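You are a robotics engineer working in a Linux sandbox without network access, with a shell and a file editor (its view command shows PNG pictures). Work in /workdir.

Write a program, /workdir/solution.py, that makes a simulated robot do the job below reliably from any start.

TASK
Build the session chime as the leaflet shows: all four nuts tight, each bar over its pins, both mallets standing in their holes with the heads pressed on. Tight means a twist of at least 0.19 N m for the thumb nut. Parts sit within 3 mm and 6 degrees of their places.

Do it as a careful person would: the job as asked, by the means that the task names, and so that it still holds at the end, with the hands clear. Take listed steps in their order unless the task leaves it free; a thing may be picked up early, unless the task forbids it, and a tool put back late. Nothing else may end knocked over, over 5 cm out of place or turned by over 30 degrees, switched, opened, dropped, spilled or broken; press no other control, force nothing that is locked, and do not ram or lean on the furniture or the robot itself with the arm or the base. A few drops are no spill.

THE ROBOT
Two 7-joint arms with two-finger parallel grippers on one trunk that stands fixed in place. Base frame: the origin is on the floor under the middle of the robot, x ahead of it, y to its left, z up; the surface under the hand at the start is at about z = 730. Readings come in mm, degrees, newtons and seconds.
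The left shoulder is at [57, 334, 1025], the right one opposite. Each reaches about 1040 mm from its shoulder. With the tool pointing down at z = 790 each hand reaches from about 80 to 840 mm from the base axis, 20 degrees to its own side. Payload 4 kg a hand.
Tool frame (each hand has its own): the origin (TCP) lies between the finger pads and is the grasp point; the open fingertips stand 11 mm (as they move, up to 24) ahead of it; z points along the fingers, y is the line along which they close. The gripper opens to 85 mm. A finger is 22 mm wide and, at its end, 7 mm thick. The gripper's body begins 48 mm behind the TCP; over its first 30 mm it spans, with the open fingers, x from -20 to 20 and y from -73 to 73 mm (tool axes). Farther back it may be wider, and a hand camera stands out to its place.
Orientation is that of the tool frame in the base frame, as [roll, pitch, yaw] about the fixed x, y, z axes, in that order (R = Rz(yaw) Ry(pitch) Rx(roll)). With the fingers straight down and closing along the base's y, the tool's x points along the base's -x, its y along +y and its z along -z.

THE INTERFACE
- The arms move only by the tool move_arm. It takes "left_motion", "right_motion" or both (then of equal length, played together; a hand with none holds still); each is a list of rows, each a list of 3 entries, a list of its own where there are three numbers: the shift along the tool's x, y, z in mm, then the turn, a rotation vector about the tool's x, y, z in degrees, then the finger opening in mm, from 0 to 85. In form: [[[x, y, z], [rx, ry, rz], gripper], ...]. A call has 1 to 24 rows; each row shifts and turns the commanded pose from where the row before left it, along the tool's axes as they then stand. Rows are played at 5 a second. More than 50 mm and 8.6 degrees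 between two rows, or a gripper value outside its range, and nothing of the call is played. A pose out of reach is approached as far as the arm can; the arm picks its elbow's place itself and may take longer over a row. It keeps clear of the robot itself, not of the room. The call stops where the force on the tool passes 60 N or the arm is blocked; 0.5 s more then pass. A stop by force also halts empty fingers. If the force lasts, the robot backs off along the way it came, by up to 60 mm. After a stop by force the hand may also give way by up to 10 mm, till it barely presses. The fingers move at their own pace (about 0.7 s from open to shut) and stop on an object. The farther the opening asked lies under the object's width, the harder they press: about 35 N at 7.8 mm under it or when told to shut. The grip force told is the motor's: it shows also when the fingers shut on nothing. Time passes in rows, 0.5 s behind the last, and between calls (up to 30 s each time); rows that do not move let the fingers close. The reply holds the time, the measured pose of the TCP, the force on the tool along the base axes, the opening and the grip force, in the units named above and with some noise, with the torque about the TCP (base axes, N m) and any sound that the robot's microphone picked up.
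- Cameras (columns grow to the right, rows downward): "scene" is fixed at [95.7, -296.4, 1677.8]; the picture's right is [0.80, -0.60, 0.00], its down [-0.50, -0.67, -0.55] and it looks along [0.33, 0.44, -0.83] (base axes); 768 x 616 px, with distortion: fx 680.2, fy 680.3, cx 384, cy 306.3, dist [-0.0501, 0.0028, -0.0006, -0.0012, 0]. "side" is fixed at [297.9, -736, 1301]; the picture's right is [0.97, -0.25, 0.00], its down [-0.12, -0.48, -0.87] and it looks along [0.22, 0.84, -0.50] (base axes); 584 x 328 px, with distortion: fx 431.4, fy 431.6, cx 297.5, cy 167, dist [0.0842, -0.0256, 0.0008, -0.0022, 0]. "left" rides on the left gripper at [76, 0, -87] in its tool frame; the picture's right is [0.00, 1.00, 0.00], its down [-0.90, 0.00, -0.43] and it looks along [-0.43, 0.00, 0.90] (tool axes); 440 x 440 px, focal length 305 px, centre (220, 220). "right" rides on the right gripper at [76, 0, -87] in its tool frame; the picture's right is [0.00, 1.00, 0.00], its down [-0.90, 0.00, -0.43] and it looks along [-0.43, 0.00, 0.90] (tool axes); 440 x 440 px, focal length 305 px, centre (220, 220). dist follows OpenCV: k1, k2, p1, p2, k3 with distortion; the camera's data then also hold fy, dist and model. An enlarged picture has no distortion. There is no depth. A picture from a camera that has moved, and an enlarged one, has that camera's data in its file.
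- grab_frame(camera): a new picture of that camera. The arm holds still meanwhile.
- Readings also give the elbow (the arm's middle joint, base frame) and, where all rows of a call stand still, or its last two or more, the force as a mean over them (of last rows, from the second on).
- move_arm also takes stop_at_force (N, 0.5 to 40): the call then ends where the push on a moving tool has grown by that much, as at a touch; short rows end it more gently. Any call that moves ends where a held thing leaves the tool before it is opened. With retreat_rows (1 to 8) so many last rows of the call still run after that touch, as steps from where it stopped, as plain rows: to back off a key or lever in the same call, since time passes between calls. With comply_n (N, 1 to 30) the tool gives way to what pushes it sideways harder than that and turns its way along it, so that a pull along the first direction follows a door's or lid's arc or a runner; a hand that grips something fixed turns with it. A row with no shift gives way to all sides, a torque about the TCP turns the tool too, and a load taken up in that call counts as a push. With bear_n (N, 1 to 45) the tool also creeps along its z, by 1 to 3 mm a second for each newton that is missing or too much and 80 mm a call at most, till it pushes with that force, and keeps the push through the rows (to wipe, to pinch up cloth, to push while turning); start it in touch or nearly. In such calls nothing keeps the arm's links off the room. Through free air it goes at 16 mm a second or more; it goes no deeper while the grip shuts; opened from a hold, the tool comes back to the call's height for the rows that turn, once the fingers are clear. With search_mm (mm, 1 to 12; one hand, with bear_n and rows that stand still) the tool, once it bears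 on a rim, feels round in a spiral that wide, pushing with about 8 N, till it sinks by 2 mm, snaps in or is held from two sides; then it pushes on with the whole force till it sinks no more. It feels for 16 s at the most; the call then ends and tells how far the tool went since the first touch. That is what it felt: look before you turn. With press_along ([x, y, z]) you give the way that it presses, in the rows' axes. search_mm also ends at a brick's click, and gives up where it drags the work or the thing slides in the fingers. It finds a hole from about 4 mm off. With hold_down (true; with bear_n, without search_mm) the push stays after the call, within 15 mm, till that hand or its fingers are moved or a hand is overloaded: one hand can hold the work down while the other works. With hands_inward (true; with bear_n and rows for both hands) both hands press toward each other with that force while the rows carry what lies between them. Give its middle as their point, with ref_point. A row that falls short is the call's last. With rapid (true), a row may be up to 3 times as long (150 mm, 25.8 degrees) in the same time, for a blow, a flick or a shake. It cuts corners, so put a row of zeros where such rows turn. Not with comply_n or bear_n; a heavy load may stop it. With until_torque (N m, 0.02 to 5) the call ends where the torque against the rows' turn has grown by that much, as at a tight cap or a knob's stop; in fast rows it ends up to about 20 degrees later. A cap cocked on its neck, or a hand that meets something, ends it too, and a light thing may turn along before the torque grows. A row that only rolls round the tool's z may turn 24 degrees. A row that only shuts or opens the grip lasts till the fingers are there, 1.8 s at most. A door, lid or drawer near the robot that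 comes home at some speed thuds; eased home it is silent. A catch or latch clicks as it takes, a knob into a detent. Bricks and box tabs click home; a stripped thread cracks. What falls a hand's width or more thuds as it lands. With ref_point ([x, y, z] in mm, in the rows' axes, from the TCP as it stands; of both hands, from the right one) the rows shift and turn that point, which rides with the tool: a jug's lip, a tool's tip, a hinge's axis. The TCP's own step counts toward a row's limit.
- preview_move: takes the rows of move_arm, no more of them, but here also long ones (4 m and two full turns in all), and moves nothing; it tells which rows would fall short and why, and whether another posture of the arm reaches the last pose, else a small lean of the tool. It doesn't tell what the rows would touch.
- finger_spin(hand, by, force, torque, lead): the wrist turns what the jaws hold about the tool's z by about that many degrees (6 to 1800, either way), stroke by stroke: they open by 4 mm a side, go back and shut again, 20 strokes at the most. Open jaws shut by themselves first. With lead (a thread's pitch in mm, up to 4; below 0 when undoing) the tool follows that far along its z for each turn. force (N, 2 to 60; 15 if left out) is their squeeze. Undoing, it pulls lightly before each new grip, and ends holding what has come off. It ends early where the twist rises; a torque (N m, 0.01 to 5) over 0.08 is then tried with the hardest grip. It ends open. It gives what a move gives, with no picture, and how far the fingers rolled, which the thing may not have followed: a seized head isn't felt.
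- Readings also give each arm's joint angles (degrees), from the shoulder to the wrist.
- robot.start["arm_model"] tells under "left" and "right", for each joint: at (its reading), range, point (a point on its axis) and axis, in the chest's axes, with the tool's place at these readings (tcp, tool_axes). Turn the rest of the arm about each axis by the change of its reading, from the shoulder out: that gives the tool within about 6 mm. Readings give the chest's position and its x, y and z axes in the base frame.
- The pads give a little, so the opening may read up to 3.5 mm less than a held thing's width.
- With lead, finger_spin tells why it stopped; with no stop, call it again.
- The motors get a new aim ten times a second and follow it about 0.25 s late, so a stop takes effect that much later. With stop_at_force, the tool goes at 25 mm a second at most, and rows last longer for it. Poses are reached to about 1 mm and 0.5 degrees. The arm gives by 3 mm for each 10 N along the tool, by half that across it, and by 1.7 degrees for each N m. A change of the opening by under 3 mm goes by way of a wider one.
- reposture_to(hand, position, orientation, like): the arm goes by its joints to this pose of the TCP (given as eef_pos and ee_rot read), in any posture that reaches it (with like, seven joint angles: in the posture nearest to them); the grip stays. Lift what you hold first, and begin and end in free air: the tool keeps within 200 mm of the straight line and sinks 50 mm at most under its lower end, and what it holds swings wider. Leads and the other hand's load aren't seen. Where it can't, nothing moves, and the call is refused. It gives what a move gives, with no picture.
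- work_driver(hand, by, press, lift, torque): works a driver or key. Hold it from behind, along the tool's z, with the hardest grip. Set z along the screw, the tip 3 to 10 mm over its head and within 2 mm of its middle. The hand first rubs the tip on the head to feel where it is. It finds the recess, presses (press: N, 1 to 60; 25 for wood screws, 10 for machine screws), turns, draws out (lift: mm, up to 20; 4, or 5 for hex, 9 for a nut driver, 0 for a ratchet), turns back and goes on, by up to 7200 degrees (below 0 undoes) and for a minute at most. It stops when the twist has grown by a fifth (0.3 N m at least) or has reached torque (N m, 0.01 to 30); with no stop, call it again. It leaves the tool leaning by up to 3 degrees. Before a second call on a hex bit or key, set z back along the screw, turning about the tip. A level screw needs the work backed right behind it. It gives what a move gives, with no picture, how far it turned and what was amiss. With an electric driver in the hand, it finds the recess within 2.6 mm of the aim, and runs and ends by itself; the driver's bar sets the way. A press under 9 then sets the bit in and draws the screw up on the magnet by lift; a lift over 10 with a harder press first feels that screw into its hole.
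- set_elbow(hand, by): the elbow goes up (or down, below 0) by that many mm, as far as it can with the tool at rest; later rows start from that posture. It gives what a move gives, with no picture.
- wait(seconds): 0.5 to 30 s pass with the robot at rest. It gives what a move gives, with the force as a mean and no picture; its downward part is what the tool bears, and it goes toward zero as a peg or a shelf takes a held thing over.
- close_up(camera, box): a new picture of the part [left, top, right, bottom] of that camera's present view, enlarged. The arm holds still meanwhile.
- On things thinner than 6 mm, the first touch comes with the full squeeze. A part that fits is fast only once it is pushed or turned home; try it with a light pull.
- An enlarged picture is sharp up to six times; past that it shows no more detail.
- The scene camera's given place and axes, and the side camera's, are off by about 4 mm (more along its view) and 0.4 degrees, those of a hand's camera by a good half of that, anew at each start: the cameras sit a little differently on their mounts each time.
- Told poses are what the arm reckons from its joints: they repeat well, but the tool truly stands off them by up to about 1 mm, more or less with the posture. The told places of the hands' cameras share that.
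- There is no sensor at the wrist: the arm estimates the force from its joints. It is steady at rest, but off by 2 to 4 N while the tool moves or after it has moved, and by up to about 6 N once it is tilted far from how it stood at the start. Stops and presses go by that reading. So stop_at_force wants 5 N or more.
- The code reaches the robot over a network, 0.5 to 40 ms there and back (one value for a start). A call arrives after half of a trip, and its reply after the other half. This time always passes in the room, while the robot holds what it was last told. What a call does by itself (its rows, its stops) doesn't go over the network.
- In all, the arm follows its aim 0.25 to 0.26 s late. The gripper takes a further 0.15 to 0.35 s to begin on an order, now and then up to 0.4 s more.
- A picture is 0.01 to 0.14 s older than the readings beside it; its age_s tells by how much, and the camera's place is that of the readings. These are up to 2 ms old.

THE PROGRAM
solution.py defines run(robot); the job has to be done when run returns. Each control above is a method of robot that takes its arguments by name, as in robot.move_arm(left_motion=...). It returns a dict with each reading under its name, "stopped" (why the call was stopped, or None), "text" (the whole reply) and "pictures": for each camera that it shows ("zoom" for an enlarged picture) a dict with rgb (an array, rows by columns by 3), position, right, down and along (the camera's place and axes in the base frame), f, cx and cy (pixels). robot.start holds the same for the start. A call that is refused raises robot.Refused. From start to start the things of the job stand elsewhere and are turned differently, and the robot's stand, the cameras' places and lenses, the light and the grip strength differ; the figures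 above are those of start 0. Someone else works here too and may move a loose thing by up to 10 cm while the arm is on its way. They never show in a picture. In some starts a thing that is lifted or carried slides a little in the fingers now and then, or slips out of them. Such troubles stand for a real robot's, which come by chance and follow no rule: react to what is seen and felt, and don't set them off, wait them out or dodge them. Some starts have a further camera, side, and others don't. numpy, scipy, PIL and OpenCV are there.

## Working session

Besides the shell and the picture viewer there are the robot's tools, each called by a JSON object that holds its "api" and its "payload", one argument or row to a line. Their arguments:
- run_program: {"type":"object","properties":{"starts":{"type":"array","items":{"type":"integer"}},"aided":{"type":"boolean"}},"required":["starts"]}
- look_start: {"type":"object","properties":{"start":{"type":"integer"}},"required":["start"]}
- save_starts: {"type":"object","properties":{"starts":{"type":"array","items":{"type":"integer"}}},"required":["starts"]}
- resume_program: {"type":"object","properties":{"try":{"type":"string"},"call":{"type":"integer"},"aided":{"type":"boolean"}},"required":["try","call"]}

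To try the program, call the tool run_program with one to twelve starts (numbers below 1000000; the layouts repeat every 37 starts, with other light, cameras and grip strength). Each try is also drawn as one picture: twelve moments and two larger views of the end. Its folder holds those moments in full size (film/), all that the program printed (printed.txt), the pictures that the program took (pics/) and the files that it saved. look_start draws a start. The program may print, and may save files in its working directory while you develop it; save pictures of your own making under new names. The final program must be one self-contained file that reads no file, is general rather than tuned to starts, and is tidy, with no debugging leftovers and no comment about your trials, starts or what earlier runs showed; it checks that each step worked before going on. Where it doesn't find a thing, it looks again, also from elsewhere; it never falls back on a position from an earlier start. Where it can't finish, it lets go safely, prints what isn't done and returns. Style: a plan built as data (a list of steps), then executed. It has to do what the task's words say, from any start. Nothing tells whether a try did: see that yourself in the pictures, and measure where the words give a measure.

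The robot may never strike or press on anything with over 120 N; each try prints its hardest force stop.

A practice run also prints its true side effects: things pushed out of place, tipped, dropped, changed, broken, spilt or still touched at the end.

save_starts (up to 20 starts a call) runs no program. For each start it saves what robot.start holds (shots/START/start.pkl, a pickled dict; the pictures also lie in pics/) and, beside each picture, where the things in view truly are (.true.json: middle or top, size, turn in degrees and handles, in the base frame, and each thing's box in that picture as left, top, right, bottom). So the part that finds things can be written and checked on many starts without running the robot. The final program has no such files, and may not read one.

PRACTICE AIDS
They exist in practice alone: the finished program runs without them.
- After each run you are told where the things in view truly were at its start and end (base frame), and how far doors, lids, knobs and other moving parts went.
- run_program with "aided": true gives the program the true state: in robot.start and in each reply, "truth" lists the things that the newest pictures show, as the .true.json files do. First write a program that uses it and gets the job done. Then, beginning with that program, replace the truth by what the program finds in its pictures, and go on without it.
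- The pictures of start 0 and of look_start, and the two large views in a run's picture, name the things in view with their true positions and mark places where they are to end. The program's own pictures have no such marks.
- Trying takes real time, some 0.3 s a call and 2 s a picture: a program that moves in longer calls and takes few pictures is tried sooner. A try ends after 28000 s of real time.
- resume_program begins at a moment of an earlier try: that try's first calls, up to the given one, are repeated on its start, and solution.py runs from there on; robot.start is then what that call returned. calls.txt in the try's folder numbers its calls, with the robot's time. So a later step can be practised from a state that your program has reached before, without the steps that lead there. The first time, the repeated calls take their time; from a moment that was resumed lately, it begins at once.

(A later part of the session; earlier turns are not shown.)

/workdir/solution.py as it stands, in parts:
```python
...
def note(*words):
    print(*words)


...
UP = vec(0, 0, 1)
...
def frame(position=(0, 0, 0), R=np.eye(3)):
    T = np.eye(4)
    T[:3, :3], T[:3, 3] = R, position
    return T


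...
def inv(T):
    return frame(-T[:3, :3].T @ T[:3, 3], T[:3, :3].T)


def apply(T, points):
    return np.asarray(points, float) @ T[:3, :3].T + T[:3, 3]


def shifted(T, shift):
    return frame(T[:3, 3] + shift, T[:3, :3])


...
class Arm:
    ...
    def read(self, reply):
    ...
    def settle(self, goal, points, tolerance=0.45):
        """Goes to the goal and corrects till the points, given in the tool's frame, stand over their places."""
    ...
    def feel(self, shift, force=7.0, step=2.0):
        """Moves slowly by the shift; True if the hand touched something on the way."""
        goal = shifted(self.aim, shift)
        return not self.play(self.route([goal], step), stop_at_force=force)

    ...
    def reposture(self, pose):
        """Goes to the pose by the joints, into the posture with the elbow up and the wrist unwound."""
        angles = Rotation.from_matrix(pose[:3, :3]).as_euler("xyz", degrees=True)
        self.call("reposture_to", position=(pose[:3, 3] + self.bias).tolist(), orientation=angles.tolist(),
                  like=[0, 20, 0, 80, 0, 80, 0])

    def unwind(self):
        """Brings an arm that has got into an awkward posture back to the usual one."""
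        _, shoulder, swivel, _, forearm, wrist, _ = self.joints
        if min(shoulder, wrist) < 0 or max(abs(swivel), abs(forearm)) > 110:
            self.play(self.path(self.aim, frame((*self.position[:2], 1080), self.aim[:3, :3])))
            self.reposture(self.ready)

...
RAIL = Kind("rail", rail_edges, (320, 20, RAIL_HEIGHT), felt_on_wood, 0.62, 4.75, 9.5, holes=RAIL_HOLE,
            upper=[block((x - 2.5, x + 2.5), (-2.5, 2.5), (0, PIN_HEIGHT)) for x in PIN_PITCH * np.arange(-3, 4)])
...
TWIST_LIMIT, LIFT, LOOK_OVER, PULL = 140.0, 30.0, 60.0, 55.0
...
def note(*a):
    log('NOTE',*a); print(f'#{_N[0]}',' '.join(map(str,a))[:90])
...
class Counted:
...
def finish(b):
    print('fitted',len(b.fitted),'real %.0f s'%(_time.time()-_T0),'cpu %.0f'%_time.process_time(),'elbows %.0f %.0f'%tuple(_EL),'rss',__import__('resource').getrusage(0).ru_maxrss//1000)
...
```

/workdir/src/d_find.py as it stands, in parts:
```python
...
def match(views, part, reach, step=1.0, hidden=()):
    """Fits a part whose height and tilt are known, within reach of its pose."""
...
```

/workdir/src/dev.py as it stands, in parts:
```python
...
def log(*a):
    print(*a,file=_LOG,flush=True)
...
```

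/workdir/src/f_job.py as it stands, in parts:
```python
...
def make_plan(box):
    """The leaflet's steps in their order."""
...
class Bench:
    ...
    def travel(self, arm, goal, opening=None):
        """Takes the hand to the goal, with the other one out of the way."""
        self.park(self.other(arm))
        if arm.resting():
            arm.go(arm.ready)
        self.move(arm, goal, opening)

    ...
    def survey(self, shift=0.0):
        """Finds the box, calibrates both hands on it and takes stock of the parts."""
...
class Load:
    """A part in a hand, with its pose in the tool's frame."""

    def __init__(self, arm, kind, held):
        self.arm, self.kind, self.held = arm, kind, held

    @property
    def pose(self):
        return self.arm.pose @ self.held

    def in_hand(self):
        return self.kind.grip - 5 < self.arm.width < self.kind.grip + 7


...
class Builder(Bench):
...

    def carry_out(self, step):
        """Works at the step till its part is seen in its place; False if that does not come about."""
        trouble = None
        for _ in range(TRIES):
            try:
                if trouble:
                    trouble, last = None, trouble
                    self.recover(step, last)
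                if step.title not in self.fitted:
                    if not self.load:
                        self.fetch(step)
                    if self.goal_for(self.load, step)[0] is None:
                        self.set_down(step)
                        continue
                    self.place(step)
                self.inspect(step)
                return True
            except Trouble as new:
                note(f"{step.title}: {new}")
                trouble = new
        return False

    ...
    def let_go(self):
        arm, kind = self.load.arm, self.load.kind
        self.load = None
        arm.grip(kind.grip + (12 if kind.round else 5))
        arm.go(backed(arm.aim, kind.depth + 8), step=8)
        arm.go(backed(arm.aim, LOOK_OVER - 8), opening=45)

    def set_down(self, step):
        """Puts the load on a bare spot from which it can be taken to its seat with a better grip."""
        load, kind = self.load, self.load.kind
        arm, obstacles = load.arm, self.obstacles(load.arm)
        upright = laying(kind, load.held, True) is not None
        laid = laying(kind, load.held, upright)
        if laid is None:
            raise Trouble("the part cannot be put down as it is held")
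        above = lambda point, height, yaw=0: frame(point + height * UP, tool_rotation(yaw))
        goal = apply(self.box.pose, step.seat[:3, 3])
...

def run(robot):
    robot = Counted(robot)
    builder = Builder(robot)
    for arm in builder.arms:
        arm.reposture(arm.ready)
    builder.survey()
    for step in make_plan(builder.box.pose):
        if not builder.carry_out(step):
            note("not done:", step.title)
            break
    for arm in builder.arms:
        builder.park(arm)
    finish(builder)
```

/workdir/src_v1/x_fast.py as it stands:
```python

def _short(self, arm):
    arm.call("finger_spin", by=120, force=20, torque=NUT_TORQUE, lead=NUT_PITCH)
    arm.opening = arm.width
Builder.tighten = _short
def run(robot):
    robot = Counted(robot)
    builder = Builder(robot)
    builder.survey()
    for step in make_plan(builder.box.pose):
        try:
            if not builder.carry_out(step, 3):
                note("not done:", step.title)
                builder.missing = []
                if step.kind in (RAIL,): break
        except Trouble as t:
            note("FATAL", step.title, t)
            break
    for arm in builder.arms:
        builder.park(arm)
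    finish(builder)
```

```bash
cd /workdir; python3 - <<'E'
p='src/f_job.py';s=open(p).read()
s=s.replace('''    """A part in a hand, with its pose in the tool's frame."""

    def __init__(self, arm, kind, held):
        self.arm, self.kind, self.held = arm, kind, held
''','''    """A part in a hand, with its pose in the tool's frame and the pose from which it was taken."""

    def __init__(self, arm, kind, held):
        self.arm, self.kind, self.held = arm, kind, held
        self.origin = self.pose
''')
s=s[:s.index("def run(robot):")]+'''def run(robot):
    robot = Counted(robot)
    builder = Builder(robot)
    if builder.get_ready():
        undone = list(itertools.dropwhile(builder.carry_out, make_plan(builder.box.pose)))
        note("Not done: " + ", ".join(step.title for step in undone) if undone else "The chime is built.")
    else:
        note("Not done: the whole chime, as its box was not found.")
    builder.withdraw()
    finish(builder)
'''
s=s.replace('''    def carry_out(self, step):
''','''    def get_ready(self):
        """Surveys the table, from other places if need be; False if that does not succeed."""
        for shift in (0, 70, -60):
            try:
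                for arm in self.arms:
                    if not shift:
                        arm.reposture(arm.ready)
                    arm.unwind()
                self.survey(shift)
                return True
            except Trouble as trouble:
                note(f"survey: {trouble}")
        return False

    def withdraw(self):
        """Puts back what is still held and takes both hands out of the way."""
        for action in [self.put_back] + [functools.partial(self.park, arm) for arm in self.arms]:
            try:
                action()
            except Trouble as trouble:
                note(f"withdrawing: {trouble}")

    def carry_out(self, step):
''')
s=s.replace('''    def set_down(self, step):
''','''    def put_back(self):
        load = self.load
        if load and load.in_hand():
            over = shifted(load.origin @ inv(load.held), LIFT * UP)
            self.travel(load.arm, over)
            load.arm.settle(over, apply(load.held, load.kind.mouths))
            load.arm.feel(-(LIFT + 4) * UP, 6)
            self.let_go()

    def set_down(self, step):
''')
open(p,'w').write(s)
p='src/x_fast.py';s=open(p).read()
s=s[:s.index("def run(robot):")]+'''def run(robot):
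    robot = Counted(robot)
    builder = Builder(robot)
    builder.get_ready()
    for step in make_plan(builder.box.pose):
        if not builder.carry_out(step):
            note("not done:", step.title)
            builder.missing = []
            if step.kind in (RAIL,) or builder.load: break
    builder.withdraw()
    finish(builder)
'''
open(p,'w').write(s)
E
./mk x_fast; python3 -c "import ast;ast.parse(open('solution.py').read())"
```

```text
(no output)
```

{"api": "run_program", "payload": {
  "starts": [0,3,6,7,8,9,10,11]
}}

```text
start 0: the program ran to its end; ended at 939 s after 468 calls; force stops 0; side effects: none; picture: runs/018_start0/film.png
truly, at the start (base frame, mm): sound box middle [383.0, 40.0, 758.0], turned -102.0 degrees; pin rail middle [666.0, 42.0, 743.0], turned -92.0 degrees; pin rail middle [716.0, 136.0, 743.0], turned -93.0 degrees; red bar middle [462.0, 362.0, 747.0], turned 4.0 degrees; orange bar middle [587.0, 370.0, 747.0], turned 4.0 degrees; yellow bar middle [378.0, 357.0, 747.0], turned 4.0 degrees; green bar middle [629.0, 373.0, 747.0], turned 4.0 degrees; blue bar middle [504.0, 365.0, 747.0], turned 4.0 degrees; purple bar middle [420.0, 359.0, 747.0], turned 4.0 degrees; pink bar middle [551.0, 104.0, 733.0], turned 151.0 degrees; mallet stick middle [621.0, -163.0, 809.0], turned 78.0 degrees; mallet stick middle [670.0, -174.0, 809.0], turned 78.0 degrees; thumb nut middle [539.0, -206.0, 737.0], turned 94.0 degrees; thumb nut middle [555.0, -115.0, 737.0], turned 7.0 degrees; thumb nut middle [411.0, -203.0, 737.0], turned -123.0 degrees; thumb nut middle [616.0, -37.0, 737.0], turned -112.0 degrees
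truly, at the end (base frame, mm): sound box middle [383.0, 40.0, 758.0], turned -102.0 degrees; pin rail middle [422.0, 51.0, 779.0], turned -105.0 degrees; pin rail middle [352.0, 67.0, 779.0], turned -99.0 degrees; red bar middle [410.0, 164.0, 783.0], turned -102.0 degrees; orange bar middle [403.0, 130.0, 783.0], turned -103.0 degrees; yellow bar middle [395.0, 94.0, 783.0], turned -102.0 degrees; green bar middle [387.0, 60.0, 783.0], turned -102.0 degrees; blue bar middle [380.0, 25.0, 783.0], turned -102.0 degrees; purple bar middle [372.0, -11.0, 783.0], turned -102.0 degrees; pink bar middle [364.0, -46.0, 783.0], turned 78.0 degrees; mallet stick middle [317.0, -118.0, 815.0], turned 153.0 degrees; mallet stick middle [375.0, -131.0, 815.0], turned 139.0 degrees; thumb nut middle [382.0, -90.0, 791.0], turned -72.0 degrees; thumb nut middle [460.0, 192.0, 791.0], turned -55.0 degrees; thumb nut middle [328.0, -78.0, 791.0], turned 97.0 degrees; thumb nut middle [375.0, 210.0, 785.0], turned -143.0 degrees
#189 thumb nut 4: the right arm did not get there (stopped in row 13 (right hand): the held thi
fitted 17 real 1258 s cpu 33 elbows 450 -356 rss 399

start 3: the program ran to its end; ended at 1096 s after 525 calls; force stops 0; side effects: none; picture: runs/018_start3/film.png
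truly, at the start (base frame, mm): sound box middle [641.0, 132.0, 758.0], turned -90.0 degrees; pin rail middle [765.0, 165.0, 743.0], turned -89.0 degrees; pin rail middle [826.0, 109.0, 743.0], turned -96.0 degrees; red bar middle [656.0, 419.0, 747.0], turned 5.0 degrees; orange bar middle [781.0, 430.0, 747.0], turned 5.0 degrees; yellow bar middle [572.0, 411.0, 747.0], turned 5.0 degrees; green bar middle [823.0, 433.0, 747.0], turned 5.0 degrees; blue bar middle [698.0, 422.0, 747.0], turned 5.0 degrees; purple bar middle [614.0, 415.0, 747.0], turned 5.0 degrees; pink bar middle [1001.0, 412.0, 733.0], turned -22.0 degrees; mallet stick middle [644.0, -154.0, 809.0], turned 78.0 degrees; mallet stick middle [693.0, -164.0, 809.0], turned 78.0 degrees; thumb nut middle [513.0, 144.0, 737.0], turned -155.0 degrees; thumb nut middle [448.0, -95.0, 737.0], turned -149.0 degrees; thumb nut middle [839.0, -109.0, 737.0], turned -52.0 degrees; thumb nut middle [773.0, -188.0, 737.0], turned -89.0 degrees
truly, at the end (base frame, mm): sound box middle [641.0, 132.0, 758.0], turned -90.0 degrees; pin rail middle [677.0, 151.0, 779.0], turned -94.0 degrees; pin rail middle [605.0, 151.0, 779.0], turned -87.0 degrees; red bar middle [642.0, 259.0, 783.0], turned -90.0 degrees; orange bar middle [641.0, 224.0, 783.0], turned 90.0 degrees; yellow bar middle [641.0, 186.0, 783.0], turned -91.0 degrees; green bar middle [641.0, 151.0, 783.0], turned 90.0 degrees; blue bar middle [641.0, 114.0, 783.0], turned -90.0 degrees; purple bar middle [640.0, 79.0, 783.0], turned -91.0 degrees; pink bar middle [640.0, 42.0, 783.0], turned 90.0 degrees; mallet stick middle [610.0, -36.0, 815.0], turned 90.0 degrees; mallet stick middle [670.0, -36.0, 815.0], turned 137.0 degrees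; thumb nut middle [599.0, 297.0, 785.0], turned 155.0 degrees; thumb nut middle [685.0, 297.0, 791.0], turned 95.0 degrees; thumb nut middle [668.0, 5.0, 791.0], turned 158.0 degrees; thumb nut middle [613.0, 5.0, 791.0], turned 168.0 degrees
#349 pink bar: the left arm did not get there (out of reach)
#357 pink bar: the pink bar had to be pulled into reach
#375 pink bar: the pink bar had to be pulled into reach
#401 pink bar: cannot tell how the part lies in the hand
fitted 17 real 1396 s cpu 48 elbows 465 -358 rss 415

start 6: the program ran to its end; ended at 861 s after 425 calls; force stops 0; side effects: none; picture: runs/018_start6/film.png
truly, at the start (base frame, mm): sound box middle [558.0, 78.0, 758.0], turned -91.0 degrees; pin rail middle [693.0, 75.0, 743.0], turned -91.0 degrees; pin rail middle [738.0, 102.0, 743.0], turned 90.0 degrees; red bar middle [577.0, 375.0, 747.0], turned -4.0 degrees; orange bar middle [703.0, 366.0, 747.0], turned -4.0 degrees; yellow bar middle [494.0, 381.0, 747.0], turned -4.0 degrees; green bar middle [745.0, 363.0, 747.0], turned -4.0 degrees; blue bar middle [619.0, 372.0, 747.0], turned -4.0 degrees; purple bar middle [536.0, 378.0, 747.0], turned -4.0 degrees; pink bar middle [367.0, 99.0, 733.0], turned 72.0 degrees; mallet stick middle [628.0, -157.0, 809.0], turned 93.0 degrees; mallet stick middle [678.0, -155.0, 809.0], turned 93.0 degrees; thumb nut middle [583.0, -226.0, 737.0], turned 94.0 degrees; thumb nut middle [373.0, -17.0, 737.0], turned 30.0 degrees; thumb nut middle [441.0, -16.0, 737.0], turned -109.0 degrees; thumb nut middle [429.0, -96.0, 737.0], turned -93.0 degrees
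truly, at the end (base frame, mm): sound box middle [558.0, 79.0, 758.0], turned -90.0 degrees; pin rail middle [594.0, 97.0, 779.0], turned -93.0 degrees; pin rail middle [522.0, 98.0, 779.0], turned 93.0 degrees; red bar middle [559.0, 207.0, 783.0], turned -90.0 degrees; orange bar middle [559.0, 171.0, 783.0], turned -90.0 degrees; yellow bar middle [559.0, 133.0, 783.0], turned -90.0 degrees; green bar middle [559.0, 98.0, 783.0], turned -90.0 degrees; blue bar middle [559.0, 61.0, 783.0], turned -90.0 degrees; purple bar middle [558.0, 25.0, 783.0], turned -90.0 degrees; pink bar middle [558.0, -10.0, 783.0], turned 90.0 degrees; mallet stick middle [527.0, -90.0, 815.0], turned 75.0 degrees; mallet stick middle [586.0, -90.0, 815.0], turned 106.0 degrees; thumb nut middle [585.0, -49.0, 791.0], turned -13.0 degrees; thumb nut middle [602.0, 243.0, 791.0], turned -102.0 degrees; thumb nut middle [515.0, 243.0, 785.0], turned -157.0 degrees; thumb nut middle [529.0, -49.0, 791.0], turned 116.0 degrees
fitted 17 real 1094 s cpu 30 elbows 455 -359 rss 410

start 7: the program ran to its end; ended at 1132 s after 548 calls; force stops 0; side effects: none; picture: runs/018_start7/film.png
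truly, at the start (base frame, mm): sound box middle [537.0, -34.0, 758.0], turned -90.0 degrees; pin rail middle [673.0, 34.0, 743.0], turned -88.0 degrees; pin rail middle [721.0, -62.0, 743.0], turned -90.0 degrees; red bar middle [529.0, 303.0, 747.0], turned -3.0 degrees; orange bar middle [655.0, 298.0, 747.0], turned -3.0 degrees; yellow bar middle [445.0, 307.0, 747.0], turned -3.0 degrees; green bar middle [697.0, 296.0, 747.0], turned -3.0 degrees; blue bar middle [571.0, 302.0, 747.0], turned -3.0 degrees; purple bar middle [487.0, 305.0, 747.0], turned -3.0 degrees; pink bar middle [869.0, 180.0, 733.0], turned 84.0 degrees; mallet stick middle [630.0, -288.0, 809.0], turned 96.0 degrees; mallet stick middle [679.0, -283.0, 809.0], turned 96.0 degrees; thumb nut middle [623.0, -393.0, 737.0], turned -76.0 degrees; thumb nut middle [542.0, -278.0, 737.0], turned -69.0 degrees; thumb nut middle [315.0, -171.0, 737.0], turned -76.0 degrees; thumb nut middle [381.0, -58.0, 737.0], turned 34.0 degrees
truly, at the end (base frame, mm): sound box middle [537.0, -34.0, 758.0], turned -90.0 degrees; pin rail middle [572.0, -16.0, 779.0], turned -93.0 degrees; pin rail middle [501.0, -16.0, 779.0], turned -87.0 degrees; red bar middle [537.0, 91.0, 783.0], turned 90.0 degrees; orange bar middle [537.0, 56.0, 783.0], turned 90.0 degrees; yellow bar middle [536.0, 20.0, 783.0], turned 90.0 degrees; green bar middle [536.0, -17.0, 783.0], turned 90.0 degrees; blue bar middle [536.0, -52.0, 783.0], turned 89.0 degrees; purple bar middle [536.0, -88.0, 783.0], turned 90.0 degrees; pink bar middle [535.0, -124.0, 783.0], turned -91.0 degrees; mallet stick middle [506.0, -203.0, 815.0], turned 151.0 degrees; mallet stick middle [566.0, -203.0, 815.0], turned 76.0 degrees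; thumb nut middle [564.0, -162.0, 791.0], turned 137.0 degrees; thumb nut middle [509.0, -162.0, 791.0], turned 134.0 degrees; thumb nut middle [581.0, 130.0, 791.0], turned -112.0 degrees; thumb nut middle [494.0, 130.0, 785.0], turned 17.0 degrees
#341 pink bar: the fingers did not close on the part
#366 pink bar: the fingers did not close on the part
#392 pink bar: the left arm did not get there (stopped in row 8 (left hand): the held thing lef
#418 pink bar: the fingers did not close on the part
fitted 17 real 1442 s cpu 54 elbows 402 -418 rss 401

start 8: the program ran to its end; ended at 1025 s after 506 calls; force stops 0; side effects: none; picture: runs/018_start8/film.png
truly, at the start (base frame, mm): sound box middle [395.0, 69.0, 758.0], turned 49.0 degrees; pin rail middle [634.0, 136.0, 743.0], turned 75.0 degrees; pin rail middle [734.0, 47.0, 743.0], turned -88.0 degrees; red bar middle [545.0, 388.0, 747.0], turned 19.0 degrees; orange bar middle [664.0, 429.0, 747.0], turned 19.0 degrees; yellow bar middle [465.0, 361.0, 747.0], turned 19.0 degrees; green bar middle [704.0, 442.0, 747.0], turned 19.0 degrees; blue bar middle [585.0, 402.0, 747.0], turned 19.0 degrees; purple bar middle [505.0, 375.0, 747.0], turned 19.0 degrees; pink bar middle [841.0, 376.0, 733.0], turned 152.0 degrees; mallet stick middle [573.0, -172.0, 809.0], turned 91.0 degrees; mallet stick middle [623.0, -172.0, 809.0], turned 91.0 degrees; thumb nut middle [467.0, -273.0, 737.0], turned 35.0 degrees; thumb nut middle [748.0, -264.0, 737.0], turned -147.0 degrees; thumb nut middle [669.0, -300.0, 737.0], turned 152.0 degrees; thumb nut middle [515.0, -190.0, 737.0], turned -140.0 degrees
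truly, at the end (base frame, mm): sound box middle [395.0, 70.0, 758.0], turned 48.0 degrees; pin rail middle [356.0, 80.0, 779.0], turned -135.0 degrees; pin rail middle [409.0, 32.0, 779.0], turned -129.0 degrees; red bar middle [310.0, -25.0, 783.0], turned 48.0 degrees; orange bar middle [334.0, 2.0, 783.0], turned 48.0 degrees; yellow bar middle [357.0, 29.0, 783.0], turned 48.0 degrees; green bar middle [381.0, 56.0, 783.0], turned 48.0 degrees; blue bar middle [405.0, 83.0, 783.0], turned 47.0 degrees; purple bar middle [429.0, 110.0, 783.0], turned 47.0 degrees; pink bar middle [453.0, 137.0, 783.0], turned 48.0 degrees; mallet stick middle [484.0, 216.0, 815.0], turned 164.0 degrees; mallet stick middle [529.0, 177.0, 815.0], turned 160.0 degrees; thumb nut middle [458.0, 184.0, 785.0], turned 64.0 degrees; thumb nut middle [500.0, 147.0, 791.0], turned -177.0 degrees; thumb nut middle [253.0, -24.0, 791.0], turned 33.0 degrees; thumb nut middle [318.0, -82.0, 791.0], turned 157.0 degrees
#357 pink bar: the fingers did not close on the part
fitted 17 real 1325 s cpu 41 elbows 402 -366 rss 416

start 9: the program ran to its end; ended at 1153 s after 567 calls; force stops 0; side effects: none; picture: runs/018_start9/film.png
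truly, at the start (base frame, mm): sound box middle [545.0, 12.0, 758.0], turned -90.0 degrees; pin rail middle [426.0, -61.0, 743.0], turned -79.0 degrees; pin rail middle [717.0, 24.0, 743.0], turned -87.0 degrees; red bar middle [569.0, 321.0, 747.0], turned -5.0 degrees; orange bar middle [695.0, 311.0, 747.0], turned -5.0 degrees; yellow bar middle [485.0, 328.0, 747.0], turned -5.0 degrees; green bar middle [737.0, 308.0, 747.0], turned -5.0 degrees; blue bar middle [611.0, 318.0, 747.0], turned -5.0 degrees; purple bar middle [527.0, 324.0, 747.0], turned -5.0 degrees; pink bar middle [910.0, 291.0, 733.0], turned -151.0 degrees; mallet stick middle [661.0, -197.0, 809.0], turned 96.0 degrees; mallet stick middle [710.0, -192.0, 809.0], turned 96.0 degrees; thumb nut middle [501.0, -334.0, 737.0], turned -112.0 degrees; thumb nut middle [646.0, -104.0, 737.0], turned 64.0 degrees; thumb nut middle [660.0, -292.0, 737.0], turned 155.0 degrees; thumb nut middle [800.0, -249.0, 737.0], turned 1.0 degrees
truly, at the end (base frame, mm): sound box middle [545.0, 12.0, 758.0], turned -90.0 degrees; pin rail middle [580.0, 30.0, 779.0], turned -93.0 degrees; pin rail middle [509.0, 31.0, 779.0], turned -87.0 degrees; red bar middle [545.0, 139.0, 783.0], turned -91.0 degrees; orange bar middle [545.0, 103.0, 783.0], turned -91.0 degrees; yellow bar middle [544.0, 67.0, 783.0], turned -91.0 degrees; green bar middle [545.0, 31.0, 783.0], turned -91.0 degrees; blue bar middle [544.0, -5.0, 783.0], turned -90.0 degrees; purple bar middle [545.0, -42.0, 783.0], turned -90.0 degrees; pink bar middle [545.0, -78.0, 783.0], turned -90.0 degrees; mallet stick middle [574.0, -157.0, 815.0], turned 128.0 degrees; mallet stick middle [514.0, -157.0, 815.0], turned 128.0 degrees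; thumb nut middle [572.0, -116.0, 791.0], turned 156.0 degrees; thumb nut middle [588.0, 176.0, 785.0], turned 33.0 degrees; thumb nut middle [501.0, 176.0, 791.0], turned 120.0 degrees; thumb nut middle [517.0, -115.0, 791.0], turned -168.0 degrees
#60 rail 1: the rail is not where it was
#239 thumb nut 4: the part slipped out
#309 red bar: the left arm did not get there (stopped in row 7 (left hand): the held thing left
fitted 17 real 1487 s cpu 49 elbows 497 -410 rss 410

start 10: the program ran to its end; ended at 1045 s after 531 calls; force stops 0; side effects: none; picture: runs/018_start10/film.png
truly, at the start (base frame, mm): sound box middle [593.0, 2.0, 758.0], turned -90.0 degrees; pin rail middle [709.0, -6.0, 743.0], turned -93.0 degrees; pin rail middle [783.0, 41.0, 743.0], turned -87.0 degrees; red bar middle [513.0, 331.0, 747.0], turned -16.0 degrees; orange bar middle [634.0, 297.0, 747.0], turned -16.0 degrees; yellow bar middle [432.0, 354.0, 747.0], turned -16.0 degrees; green bar middle [675.0, 286.0, 747.0], turned -16.0 degrees; blue bar middle [553.0, 320.0, 747.0], turned -16.0 degrees; purple bar middle [473.0, 342.0, 747.0], turned -16.0 degrees; pink bar middle [809.0, 288.0, 733.0], turned -31.0 degrees; mallet stick middle [684.0, -253.0, 809.0], turned 83.0 degrees; mallet stick middle [734.0, -260.0, 809.0], turned 83.0 degrees; thumb nut middle [573.0, -234.0, 737.0], turned 104.0 degrees; thumb nut middle [793.0, -213.0, 737.0], turned 3.0 degrees; thumb nut middle [461.0, 56.0, 737.0], turned -141.0 degrees; thumb nut middle [652.0, -329.0, 737.0], turned 179.0 degrees
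truly, at the end (base frame, mm): sound box middle [593.0, 3.0, 758.0], turned -90.0 degrees; pin rail middle [629.0, 22.0, 779.0], turned -93.0 degrees; pin rail middle [558.0, 22.0, 779.0], turned -87.0 degrees; red bar middle [595.0, 131.0, 783.0], turned -90.0 degrees; orange bar middle [594.0, 94.0, 783.0], turned -89.0 degrees; yellow bar middle [594.0, 57.0, 783.0], turned -90.0 degrees; green bar middle [594.0, 23.0, 783.0], turned -90.0 degrees; blue bar middle [593.0, -14.0, 783.0], turned -90.0 degrees; purple bar middle [594.0, -51.0, 783.0], turned -90.0 degrees; pink bar middle [594.0, -87.0, 783.0], turned -90.0 degrees; mallet stick middle [564.0, -166.0, 815.0], turned 104.0 degrees; mallet stick middle [623.0, -166.0, 815.0], turned 121.0 degrees; thumb nut middle [566.0, -125.0, 791.0], turned -72.0 degrees; thumb nut middle [621.0, -125.0, 791.0], turned -126.0 degrees; thumb nut middle [550.0, 167.0, 785.0], turned -175.0 degrees; thumb nut middle [637.0, 167.0, 791.0], turned 88.0 degrees
#85 rail 2: cannot tell how the part lies in the hand
fitted 17 real 1334 s cpu 33 elbows 403 -360 rss 406

start 11: the program ran to its end; ended at 939 s after 459 calls; force stops 0; side effects: none; picture: runs/018_start11/film.png
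truly, at the start (base frame, mm): sound box middle [425.0, -14.0, 758.0], turned -171.0 degrees; pin rail middle [657.0, 41.0, 743.0], turned -86.0 degrees; pin rail middle [718.0, 37.0, 743.0], turned -88.0 degrees; red bar middle [649.0, 347.0, 747.0], turned -13.0 degrees; orange bar middle [772.0, 319.0, 747.0], turned -13.0 degrees; yellow bar middle [567.0, 365.0, 747.0], turned -13.0 degrees; green bar middle [813.0, 310.0, 747.0], turned -13.0 degrees; blue bar middle [690.0, 338.0, 747.0], turned -13.0 degrees; purple bar middle [608.0, 356.0, 747.0], turned -13.0 degrees; pink bar middle [479.0, 131.0, 733.0], turned -110.0 degrees; mallet stick middle [593.0, -226.0, 809.0], turned 81.0 degrees; mallet stick middle [643.0, -234.0, 809.0], turned 81.0 degrees; thumb nut middle [601.0, -377.0, 737.0], turned -92.0 degrees; thumb nut middle [435.0, -152.0, 737.0], turned -119.0 degrees; thumb nut middle [469.0, -320.0, 737.0], turned -25.0 degrees; thumb nut middle [625.0, -324.0, 737.0], turned -21.0 degrees
truly, at the end (base frame, mm): sound box middle [425.0, -13.0, 758.0], turned -171.0 degrees; pin rail middle [449.0, -45.0, 779.0], turned 6.0 degrees; pin rail middle [437.0, 25.0, 779.0], turned 12.0 degrees; red bar middle [549.0, 8.0, 783.0], turned -171.0 degrees; orange bar middle [515.0, 2.0, 783.0], turned -171.0 degrees; yellow bar middle [479.0, -4.0, 783.0], turned -171.0 degrees; green bar middle [444.0, -10.0, 783.0], turned -171.0 degrees; blue bar middle [408.0, -16.0, 783.0], turned -171.0 degrees; purple bar middle [373.0, -22.0, 783.0], turned -171.0 degrees; pink bar middle [337.0, -27.0, 783.0], turned -171.0 degrees; mallet stick middle [254.0, -11.0, 815.0], turned 109.0 degrees; mallet stick middle [263.0, -70.0, 815.0], turned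 140.0 degrees; thumb nut middle [304.0, -61.0, 791.0], turned 118.0 degrees; thumb nut middle [580.0, 57.0, 785.0], turned -132.0 degrees; thumb nut middle [295.0, -6.0, 791.0], turned -62.0 degrees; thumb nut middle [594.0, -29.0, 791.0], turned -163.0 degrees
fitted 17 real 1213 s cpu 33 elbows 356 -431 rss 396
```

```bash
cd /workdir; for s in 0 3 6 7 8 9 10 11; do echo "== $s"; grep -h -E "^(TORQUE|SPIN|PRESS)" runs/018_start$s/log.txt | cut -c1-220; done; cat cx.py
```

```text
== 0
SPIN 2171.0 the twist at the wrist rose to the torque asked for
TORQUE grip 34.5 [(0.4, 0.11), (1.5, 0.24), (2.4, 0.22), (3.4, 0.18), (4.3, 0.23), (5.6, 0.11), (9.7, 0.13), (13.7, -0.01), (17.9, 0.0), (22.0, -0.09)]
PRESS 14 heard: snap
PRESS 14 heard: snap
== 3
SPIN 2181.0 the twist at the wrist rose to the torque asked for
TORQUE grip 40.2 [(0.6, 0.23), (1.7, 0.24), (2.7, 0.41), (3.5, 0.38), (4.5, 0.39), (5.6, 0.47), (9.4, 0.34), (13.5, 0.15), (17.7, 0.15), (22.0, 0.26)]
PRESS 14 heard: snap
PRESS 14 heard: snap
== 6
SPIN 2187.0 the twist at the wrist rose to the torque asked for
TORQUE grip 38.3 [(0.3, 0.29), (1.1, 0.11), (2.1, 0.14), (3.1, 0.1), (4.1, 0.06), (5.2, 0.14), (9.1, 0.05), (13.3, -0.06), (17.3, -0.29), (21.4, -0.16)]
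PRESS 14 heard: snap
PRESS 14 heard: snap
== 7
SPIN 2186.0 the twist at the wrist rose to the torque asked for
TORQUE grip 30.7 [(0.6, 0.11), (1.6, 0.05), (2.5, 0.13), (3.7, 0.08), (4.5, 0.2), (5.6, 0.05), (9.4, 0.11), (13.5, 0.08), (17.5, 0.07), (22.0, -0.03)]
PRESS 14 heard: snap
PRESS 14 heard: snap
== 8
SPIN 2163.0 the twist at the wrist rose to the torque asked for
TORQUE grip 35.3 [(0.5, 0.26), (1.3, 0.26), (2.3, 0.18), (3.4, 0.19), (4.3, 0.15), (5.4, 0.25), (9.3, 0.25), (13.6, 0.17), (17.6, 0.15), (21.7, 0.12)]
PRESS 14 heard: snap
PRESS 14 heard: snap
== 9
SPIN 2181.0 the twist at the wrist rose to the torque asked for
TORQUE grip 26.1 [(0.5, 0.16), (1.5, 0.21), (2.3, 0.21), (3.4, 0.16), (4.5, 0.19), (5.3, 0.31), (9.4, 0.24), (13.5, 0.16), (17.7, 0.04), (21.8, -0.05)]
PRESS 14 heard: snap
PRESS 14 heard: snap
== 10
SPIN 2132.0 the twist at the wrist rose to the torque asked for
TORQUE grip 27.1 [(0.6, 0.22), (1.6, 0.3), (2.5, 0.29), (3.7, 0.29), (4.8, 0.28), (5.5, 0.4), (9.9, 0.28), (13.7, 0.13), (17.9, 0.04), (22.0, 0.24)]
PRESS 14 heard: snap
PRESS 14 heard: snap
== 11
SPIN 2169.0 the twist at the wrist rose to the torque asked for
TORQUE grip 41.7 [(0.7, 0.34), (1.6, 0.27), (2.6, 0.23), (3.5, 0.32), (4.5, 0.24), (5.5, 0.19), (9.3, 0.31), (13.7, 0.17), (17.8, 0.09), (21.7, 0.13)]
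PRESS 14 heard: snap
PRESS 14 heard: snap
import sys,re
run,a,b=sys.argv[1],int(sys.argv[2]),int(sys.argv[3]);w=int(sys.argv[4]) if len(sys.argv)>4 else 210
n=0
for l in open(f'/workdir/runs/{run}/log.txt'):
    m=re.match(r'\s+#(\d+) ',l)
    if m: n=int(m.group(1))
    if a<=n<=b: print(l.rstrip().replace(', ',',').replace('np.float64','')[:w])
```

```bash
cd /workdir; grep -n finger_spin runs/018_start9/calls.txt | head -4 | cut -c1-200; python3 -c "
import json;d=json.load(open('shots/3/pics/000_right.true.json'));print(type(d)); print([t for t in (d if isinstance(d,list) else d['things']) if 'nut' in t['name']][:1])"; python3 cx.py 018_start3 344 425 150 | grep -v "^  way" | grep -v "^glimpse" | sed -E 's/ el \[[^]]*\]//; s/ F \[/ F[/' | awk '!/^  #/ || /stop|short|#34[5-9]|#35[0-7]|#37[0-5]|#39[0-9]|#40[01]/' | cut -c1-170
```

```text
159:159 385.7 s finger_spin
160:160 444.8 s finger_spin
161:161 507.2 s finger_spin
201:201 573.0 s finger_spin
<class 'dict'>
[{'name': 'thumb nut', 'centre': [513.0, 144.0, 737.0], 'size': [25.0, 25.0, 15.0], 'yaw': -155.0, 'tilt': 0, 'foot_top_z': [730.0, 745.0], 'box': [311, 217, 329, 233]}]
  #345 l [640.2,78.8,817.6] yaw -0.5 tilt 0.2 F[0.1,-1.1,-3.9] w 26.9 j [23,56,-1,59,2,65,-24] tw 24
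  #346 l [640.9,78.4,869.2] yaw -0.5 tilt 0.2 F[1.5,-1.0,-1.3] w 44.9 j [23,53,-1,56,1,72,-24] tw 24
PLACED purple bar 1 0.87 ([0.2,-0.0,0.3],[-0.2,-0.3,-0.2])
PULL pink bar left ([1000.4,411.3,735.9],[-0.0,0.0,68.5]) tilt 57 [1037.  429.  754.] [976. 424. 756.]
  #348 l [469.8,250.6,944.4] yaw 3.8 tilt 47.5 F[1.5,-3.1,-1.9] w 0.0 j [32,10,4,145,126,28,-152] tw -30   left hand out of reach,a
  #349 l [860.7,376.2,753.3] yaw 3.8 tilt 50.2 F[-13.3,-4.2,35.7] w 0.0 j [-10,66,-14,79,150,17,-140] tw -7
SHORT ([-123.6,38.2,-134.5],[0.1,-6.8,0.9]) []
NOTE pink bar: the left arm did not get there (out of reach)
  #350 l [868.9,379.5,1042.7] yaw 3.7 tilt 47.4 F[1.3,-1.5,-2.8] w 0.0 j [12,44,30,65,142,-31,-156] tw 4
  #351 l [500.0,333.3,1080.2] yaw -0.2 tilt 0.1 F[-0.4,-1.4,-1.7] w 0.0 j [-2,18,-2,79,1,83,0] tw 0 reposture_to
PULL pink bar left ([1000.4,411.3,735.9],[-0.0,0.0,68.5]) tilt 57 [1037.  429.  754.] [976. 424. 756.]
  #352 l [1038.5,431.0,791.4] yaw 4.8 tilt 57.5 F[1.9,-1.7,-1.0] w 0.0 j [-7,88,-1,18,-3,17,4] tw -4
  #353 l [1035.6,430.5,783.0] yaw 4.7 tilt 56.9 F[1.2,-2.0,-0.6] w 0.0 j [-6,88,-1,19,-3,16,4] tw -4
  #354 l [1037.2,429.1,763.3] yaw 4.7 tilt 56.9 F[0.8,-2.7,-0.5] w 0.0 j [-6,91,-1,15,-3,17,4] tw -4
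  #355 l [1037.3,429.3,753.3] yaw 4.8 tilt 56.9 F[0.3,-2.5,-1.3] w 0.0 j [-6,92,-1,14,-3,17,4] tw -3 {'stop_at_force': 7.0}
  #356 l [975.9,424.0,756.7] yaw 5.0 tilt 48.5 F[1.0,-2.1,-2.5] w 0.0 j [-7,78,-1,40,-2,13,4] tw -4 {'stop_at_force': 12}
  #357 l [975.9,424.3,786.2] yaw 5.0 tilt 48.5 F[0.2,-2.0,-2.9] w 0.0 j [-7,75,-1,41,-2,15,4] tw -4
NOTE pink bar: the pink bar had to be pulled into reach
LOCATE pink bar 0.95 ([973.1,410.1,735.1],[-0.2,-0.0,93.9]) middle [973.1 410.  732.1] tilt 0
PULL pink bar left ([973.1,410.1,735.1],[-0.2,-0.0,93.9]) tilt 42 [987. 444. 757.] [925. 439. 757.]
  #371 l [986.5,443.5,786.9] yaw 5.1 tilt 42.1 F[1.0,-2.3,-0.8] w 0.0 j [-6,83,8,18,-13,37,7] tw -4
  #372 l [986.9,443.9,767.0] yaw 4.6 tilt 42.1 F[-0.3,-3.0,-0.7] w 0.0 j [-7,85,7,18,-13,36,8] tw -5
  #373 l [987.5,443.8,756.6] yaw 4.6 tilt 42.1 F[0.3,-1.4,0.0] w 0.0 j [-7,86,8,16,-13,36,8] tw -5 {'stop_at_force': 7.0}
  #374 l [924.7,438.0,756.5] yaw 4.7 tilt 35.8 F[0.4,-0.6,-0.8] w 0.0 j [-6,74,8,41,-16,30,12] tw -5 {'stop_at_force': 12}
  #375 l [925.2,438.7,787.2] yaw 4.7 tilt 35.9 F[0.6,-0.9,-2.2] w 0.0 j [-6,72,8,41,-15,32,11] tw -5
NOTE pink bar: the pink bar had to be pulled into reach
LOCATE pink bar 0.93 ([942.9,398.1,735.1],[-0.1,0.0,131.5]) middle [942.9 398.1 732.1] tilt 0
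GRIP pink bar left ([942.9,398.1,735.1],[-0.1,0.0,131.5]) cost -5 tilt 34 roll 0 skew 33 bite 3.6 off 12 of 1134
  #390 l [894.5,418.2,811.2] yaw -15.6 tilt 33.8 F[-0.5,-0.6,-0.1] w 51.3 j [-15,69,-12,43,-8,39,34] tw -41
sight 0.93 ([0.1,0.3,-0.0],[-0.0,-0.0,0.0])
  #392 l [919.4,411.5,773.1] yaw -15.6 tilt 34.2 F[-0.4,-1.9,-0.8] w 51.3 j [-13,76,-11,34,-8,41,34] tw -39
sight 0.85 ([0.1,-0.0,0.3],[-0.0,-0.0,0.0])
  #394 l [919.5,411.1,773.8] yaw -15.6 tilt 34.2 F[0.0,-2.1,-1.2] w 51.3 j [-13,76,-11,34,-8,41,34] tw -39
  #395 l [929.3,408.0,757.8] yaw -15.6 tilt 34.2 F[0.0,-1.0,-1.5] w 51.3 j [-12,79,-10,28,-8,43,33] tw -37 {'stop_at_force': 7.0}
  #396 l [930.3,408.1,757.5] yaw -15.6 tilt 34.2 F[0.6,-1.9,-1.0] w 51.3 j [-12,80,-10,28,-8,43,33] tw -37 {'stop_at_force': 7.0}
sight 0.86 ([-0.2,0.1,0.0],[0.0,0.0,-0.0])
  #398 l [930.4,408.9,759.3] yaw -15.9 tilt 34.3 F[0.2,-2.0,0.8] w 22.3 j [-12,80,-11,28,-8,43,34] tw -38
  #399 l [929.7,408.3,769.0] yaw -16.0 tilt 34.2 F[0.8,-2.3,-2.9] w 22.3 j [-12,79,-10,28,-8,44,34] tw -37 {'stop_at_force': 20}
  #400 l [929.7,408.2,787.7] yaw -16.0 tilt 34.2 F[0.5,-1.1,-3.1] w 22.3 j [-12,77,-10,28,-8,45,33] tw -37
held 0.13 ([-15.3,0.1,-1.0],[-0.4,-0.7,0.6]) H [-14.1,0.2,26.6]
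held 0.29 ([-1.4,-0.3,13.7],[-2.5,-15.3,1.1]) H [-1.9,0.1,41.4]
NOTE pink bar: cannot tell how the part lies in the hand
SET DOWN ([540.0,-120.0,736.0],[-0.0,-0.0,99.6]) upright
  #406 l [537.4,-104.4,760.0] yaw -80.1 tilt 34.0 F[-0.9,1.0,-1.0] w 22.1 j [23,55,-13,91,-51,21,98] tw -108 {'stop_at_force': 6} s
GRIP pink bar left ([540.0,-120.7,736.0],[0.0,0.0,99.6]) cost 11 tilt 0 roll 0 skew 0 bite 4.8 off 0 of 18354
sight 0.95 ([0.2,2.3,-0.7],[-0.0,0.0,-5.3])
sight 0.93 ([0.5,-0.1,-0.2],[-0.0,0.0,0.0])
  #415 l [537.3,-120.5,753.5] yaw -85.9 tilt 0.3 F[-1.5,-1.1,-1.2] w 31.3 j [52,65,24,55,-25,64,55] tw -42 {'stop_at_force': 7.0}
sight 0.93 ([-0.2,0.1,-0.1],[-0.0,0.0,0.0])
  #418 l [537.0,-120.2,765.9] yaw -85.9 tilt 0.3 F[2.2,0.0,-3.4] w 22.1 j [52,64,24,55,-24,66,55] tw -42 {'stop_at_force': 20}
held 0.83 ([0.0,0.4,0.1],[-0.0,-0.3,0.2]) H [0.1,0.0,18.6]
held 0.93 ([-0.1,0.0,0.1],[0.2,0.5,0.0]) H [-0.0,0.1,18.7]
box check 0.70 ([0.1,-1.2,-0.3],[0.0,0.0,0.0])
  #425 l [640.4,42.5,804.0] yaw -0.2 tilt 0.5 F[0.7,-0.3,6.3] w 22.1 j [34,59,21,56,-20,67,-16] tw 26 {'stop_at_force': 7.0}
INSERT left 0.1 [ 0.4  -0.51]
```

```bash
cd /workdir; cat > cy.py <<'E'
import sys,re
run,a,b=sys.argv[1],int(sys.argv[2]),int(sys.argv[3]);w=int(sys.argv[4]) if len(sys.argv)>4 else 150
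n=0
for l in open(f'/workdir/runs/{run}/log.txt'):
    m=re.match(r'\s+#(\d+) ',l)
    if m: n=int(m.group(1))
    if a<=n<=b and not l.startswith(('  way','glimpse')):
        l=l.rstrip().replace(', ',',').replace('np.float64','')
        l=re.sub(r' el \[[^]]*\] j \[[^]]*\] tw -?\d+','',l).replace("{'stop_at_force': ",'{').strip()
        print(l[:w])
E
grep "#348 " runs/018_start3/log.txt | cut -c130-500; python3 cy.py 018_start7 330 342;  python3 cy.py 018_start7 355 366| grep -v "^#35";  python3 cy.py 018_start7 378 392 | grep -v "^#3[78]"; python3 cy.py 018_start7 400 445 | grep -E "GRIP|LOCATE|NOTE|held|#41[678]"; python3 cy.py 018_start8 345 380 | grep -E "GRIP|LOCATE|NOTE|held|#35[3-7]"
```

```text
tw -30   left hand out of reach, approached as far as the arm can: row 19 (row 19: joint 4 at its end (1 is at the shoulder); short by 0.0 mm and 7.0 degrees)
#331 l [744.6,165.4,883.5] yaw -42.7 tilt 27.7 F [-1.6,0.4,0.5] w 54.0
#332 l [847.8,205.5,816.1] yaw -42.6 tilt 27.8 F [-2.3,0.3,1.3] w 54.0
sight 0.91 ([-1.3,-0.8,-0.3],[-0.0,0.0,-0.0])
#334 l [862.5,189.5,775.7] yaw -42.6 tilt 27.8 F [-0.9,0.1,0.4] w 54.0
sight 0.95 ([0.1,-0.1,0.1],[-0.0,-0.0,0.1])
#336 l [862.6,189.6,775.9] yaw -42.6 tilt 27.8 F [-1.6,0.0,-0.3] w 54.0
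#337 l [868.7,182.1,757.8] yaw -42.6 tilt 27.7 F [-0.5,-0.2,-0.3] w 54.0 {7.0}
sight 0.89 ([-0.0,-0.0,0.2],[-0.0,-0.0,-0.0])
#339 l [870.4,182.7,761.9] yaw -42.6 tilt 28.0 F [-0.3,0.5,3.8] w 0.0
#340 l [868.9,182.1,758.0] yaw -42.6 tilt 28.1 F [-1.6,-0.7,0.0] w 54.3
#341 l [863.3,189.9,776.0] yaw -42.6 tilt 28.2 F [-1.1,-0.1,0.1] w 54.3
NOTE pink bar: the fingers did not close on the part
#342 l [757.9,168.4,1007.8] yaw -110.9 tilt 20.1 F [-1.5,-1.1,0.0] w 85.2
sight 0.92 ([2.7,-1.5,0.5],[-0.0,0.0,-0.6])
sight 0.93 ([0.8,-0.1,-0.1],[-0.0,0.0,-0.4])
#360 l [795.4,186.1,772.4] yaw 130.3 tilt 39.9 F [-0.3,0.1,0.8] w 51.3
#361 l [795.8,185.2,773.3] yaw 130.3 tilt 39.9 F [-1.5,0.0,0.6] w 51.3
#362 l [803.2,174.7,757.6] yaw 130.3 tilt 39.9 F [-1.4,0.6,0.0] w 51.3 {7.0}
sight 0.93 ([0.7,-0.6,-0.4],[-0.0,0.0,-0.1])
#364 l [804.4,174.2,761.5] yaw 130.1 tilt 40.2 F [-0.6,-1.0,4.1] w 0.0
#365 l [804.5,174.5,759.9] yaw 129.9 tilt 40.3 F [-2.5,-0.6,4.1] w 50.7
#366 l [796.1,185.1,772.9] yaw 130.0 tilt 40.1 F [-1.2,-0.5,0.3] w 50.7
NOTE pink bar: the fingers did not close on the part
LOCATE pink bar 0.91 ([864.6,165.9,736.6],[0.3,-0.1,153.3]) middle [864.6 165.9 733.6] tilt 0
GRIP pink bar left ([864.6,165.9,736.6],[0.3,-0.1,153.3]) cost -24 tilt 40 roll 4 skew 0 bite 3.1 off 40 of 3647
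sight 0.96 ([2.5,-0.2,0.3],[-0.0,-0.0,-0.0])
sight 0.83 ([-0.3,0.2,-0.5],[0.0,0.0,0.0])
sight 0.77 ([-1.6,0.0,-0.7],[-0.0,0.0,-0.0])
#390 l [821.6,189.8,787.3] yaw 154.9 tilt 40.0 F [-1.9,0.8,0.0] w 21.9
held 0.92 ([-0.1,0.2,0.6],[-0.0,-0.4,0.0]) H [-23.8,-0.1,48.1]
#392 l [822.5,188.8,952.9] yaw 154.9 tilt 40.4 F [-0.7,0.6,2.0] w 0.0  stopped in row 8 (left hand): the held thing left the tool; the commanded pose 
SHORT ([-348.3,301.3,102.3],[16.8,1.5,20.3]) ['stopped in row 8 (left hand): the held thing left the tool; the commanded pose is now the measured one'
NOTE pink bar: the left arm did not get there (stopped in row 8 (left hand): the held thing left the tool; the commanded pose is now the measured one)
LOCATE pink bar 0.90 ([813.8,165.4,736.5],[-0.3,-0.8,154.7]) middle [813.8 165.4 733.5] tilt 1
GRIP pink bar left ([813.8,165.4,736.5],[-0.3,-0.8,154.7]) cost -23 tilt 28 roll 4 skew 36 bite 2.9 off 0 of 5789
#416 l [813.5,165.5,761.7] yaw -62.5 tilt 28.2 F [-2.4,-1.3,4.3] w 0.0
#417 l [813.1,165.8,761.5] yaw -62.5 tilt 28.2 F [-1.2,-1.0,0.2] w 53.1
#418 l [806.7,174.0,775.7] yaw -62.4 tilt 28.1 F [-0.1,0.3,0.6] w 53.1
NOTE pink bar: the fingers did not close on the part
LOCATE pink bar 0.95 ([823.9,174.1,736.1],[-0.0,-0.4,133.7]) middle [823.9 174.1 733.1] tilt 0
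GRIP pink bar left ([823.9,174.1,736.1],[-0.0,-0.4,133.7]) cost -44 tilt 34 roll 0 skew 0 bite 4.6 off 0 of 5530
held 0.82 ([-1.4,0.3,2.0],[-0.1,-0.4,0.0]) H [6.9,-0.0,21.8]
GRIP pink bar left ([842.1,375.2,735.8],[0.0,-0.0,62.2]) cost 86 tilt 17 roll 0 skew 39 bite 4.3 off 12 of 5390
#353 l [850.0,387.3,758.2] yaw 23.0 tilt 16.8 F [-1.8,-1.2,0.8] w 56.0 {7.0}
#355 l [851.6,386.7,763.4] yaw 23.0 tilt 17.2 F [-2.2,-1.7,3.5] w 0.0
#356 l [851.3,386.6,763.2] yaw 23.0 tilt 17.2 F [-0.8,-1.1,-0.4] w 55.7
#357 l [844.6,384.8,777.6] yaw 23.0 tilt 17.2 F [-1.0,-1.5,-1.9] w 55.7
NOTE pink bar: the fingers did not close on the part
LOCATE pink bar 0.91 ([833.3,379.4,736.3],[0.4,0.1,37.9]) middle [833.2 379.4 733.3] tilt 0
GRIP pink bar left ([833.3,379.4,736.3],[0.4,0.1,37.9]) cost -64 tilt 13 roll 0 skew 15 bite 4.8 off -12 of 5516
```

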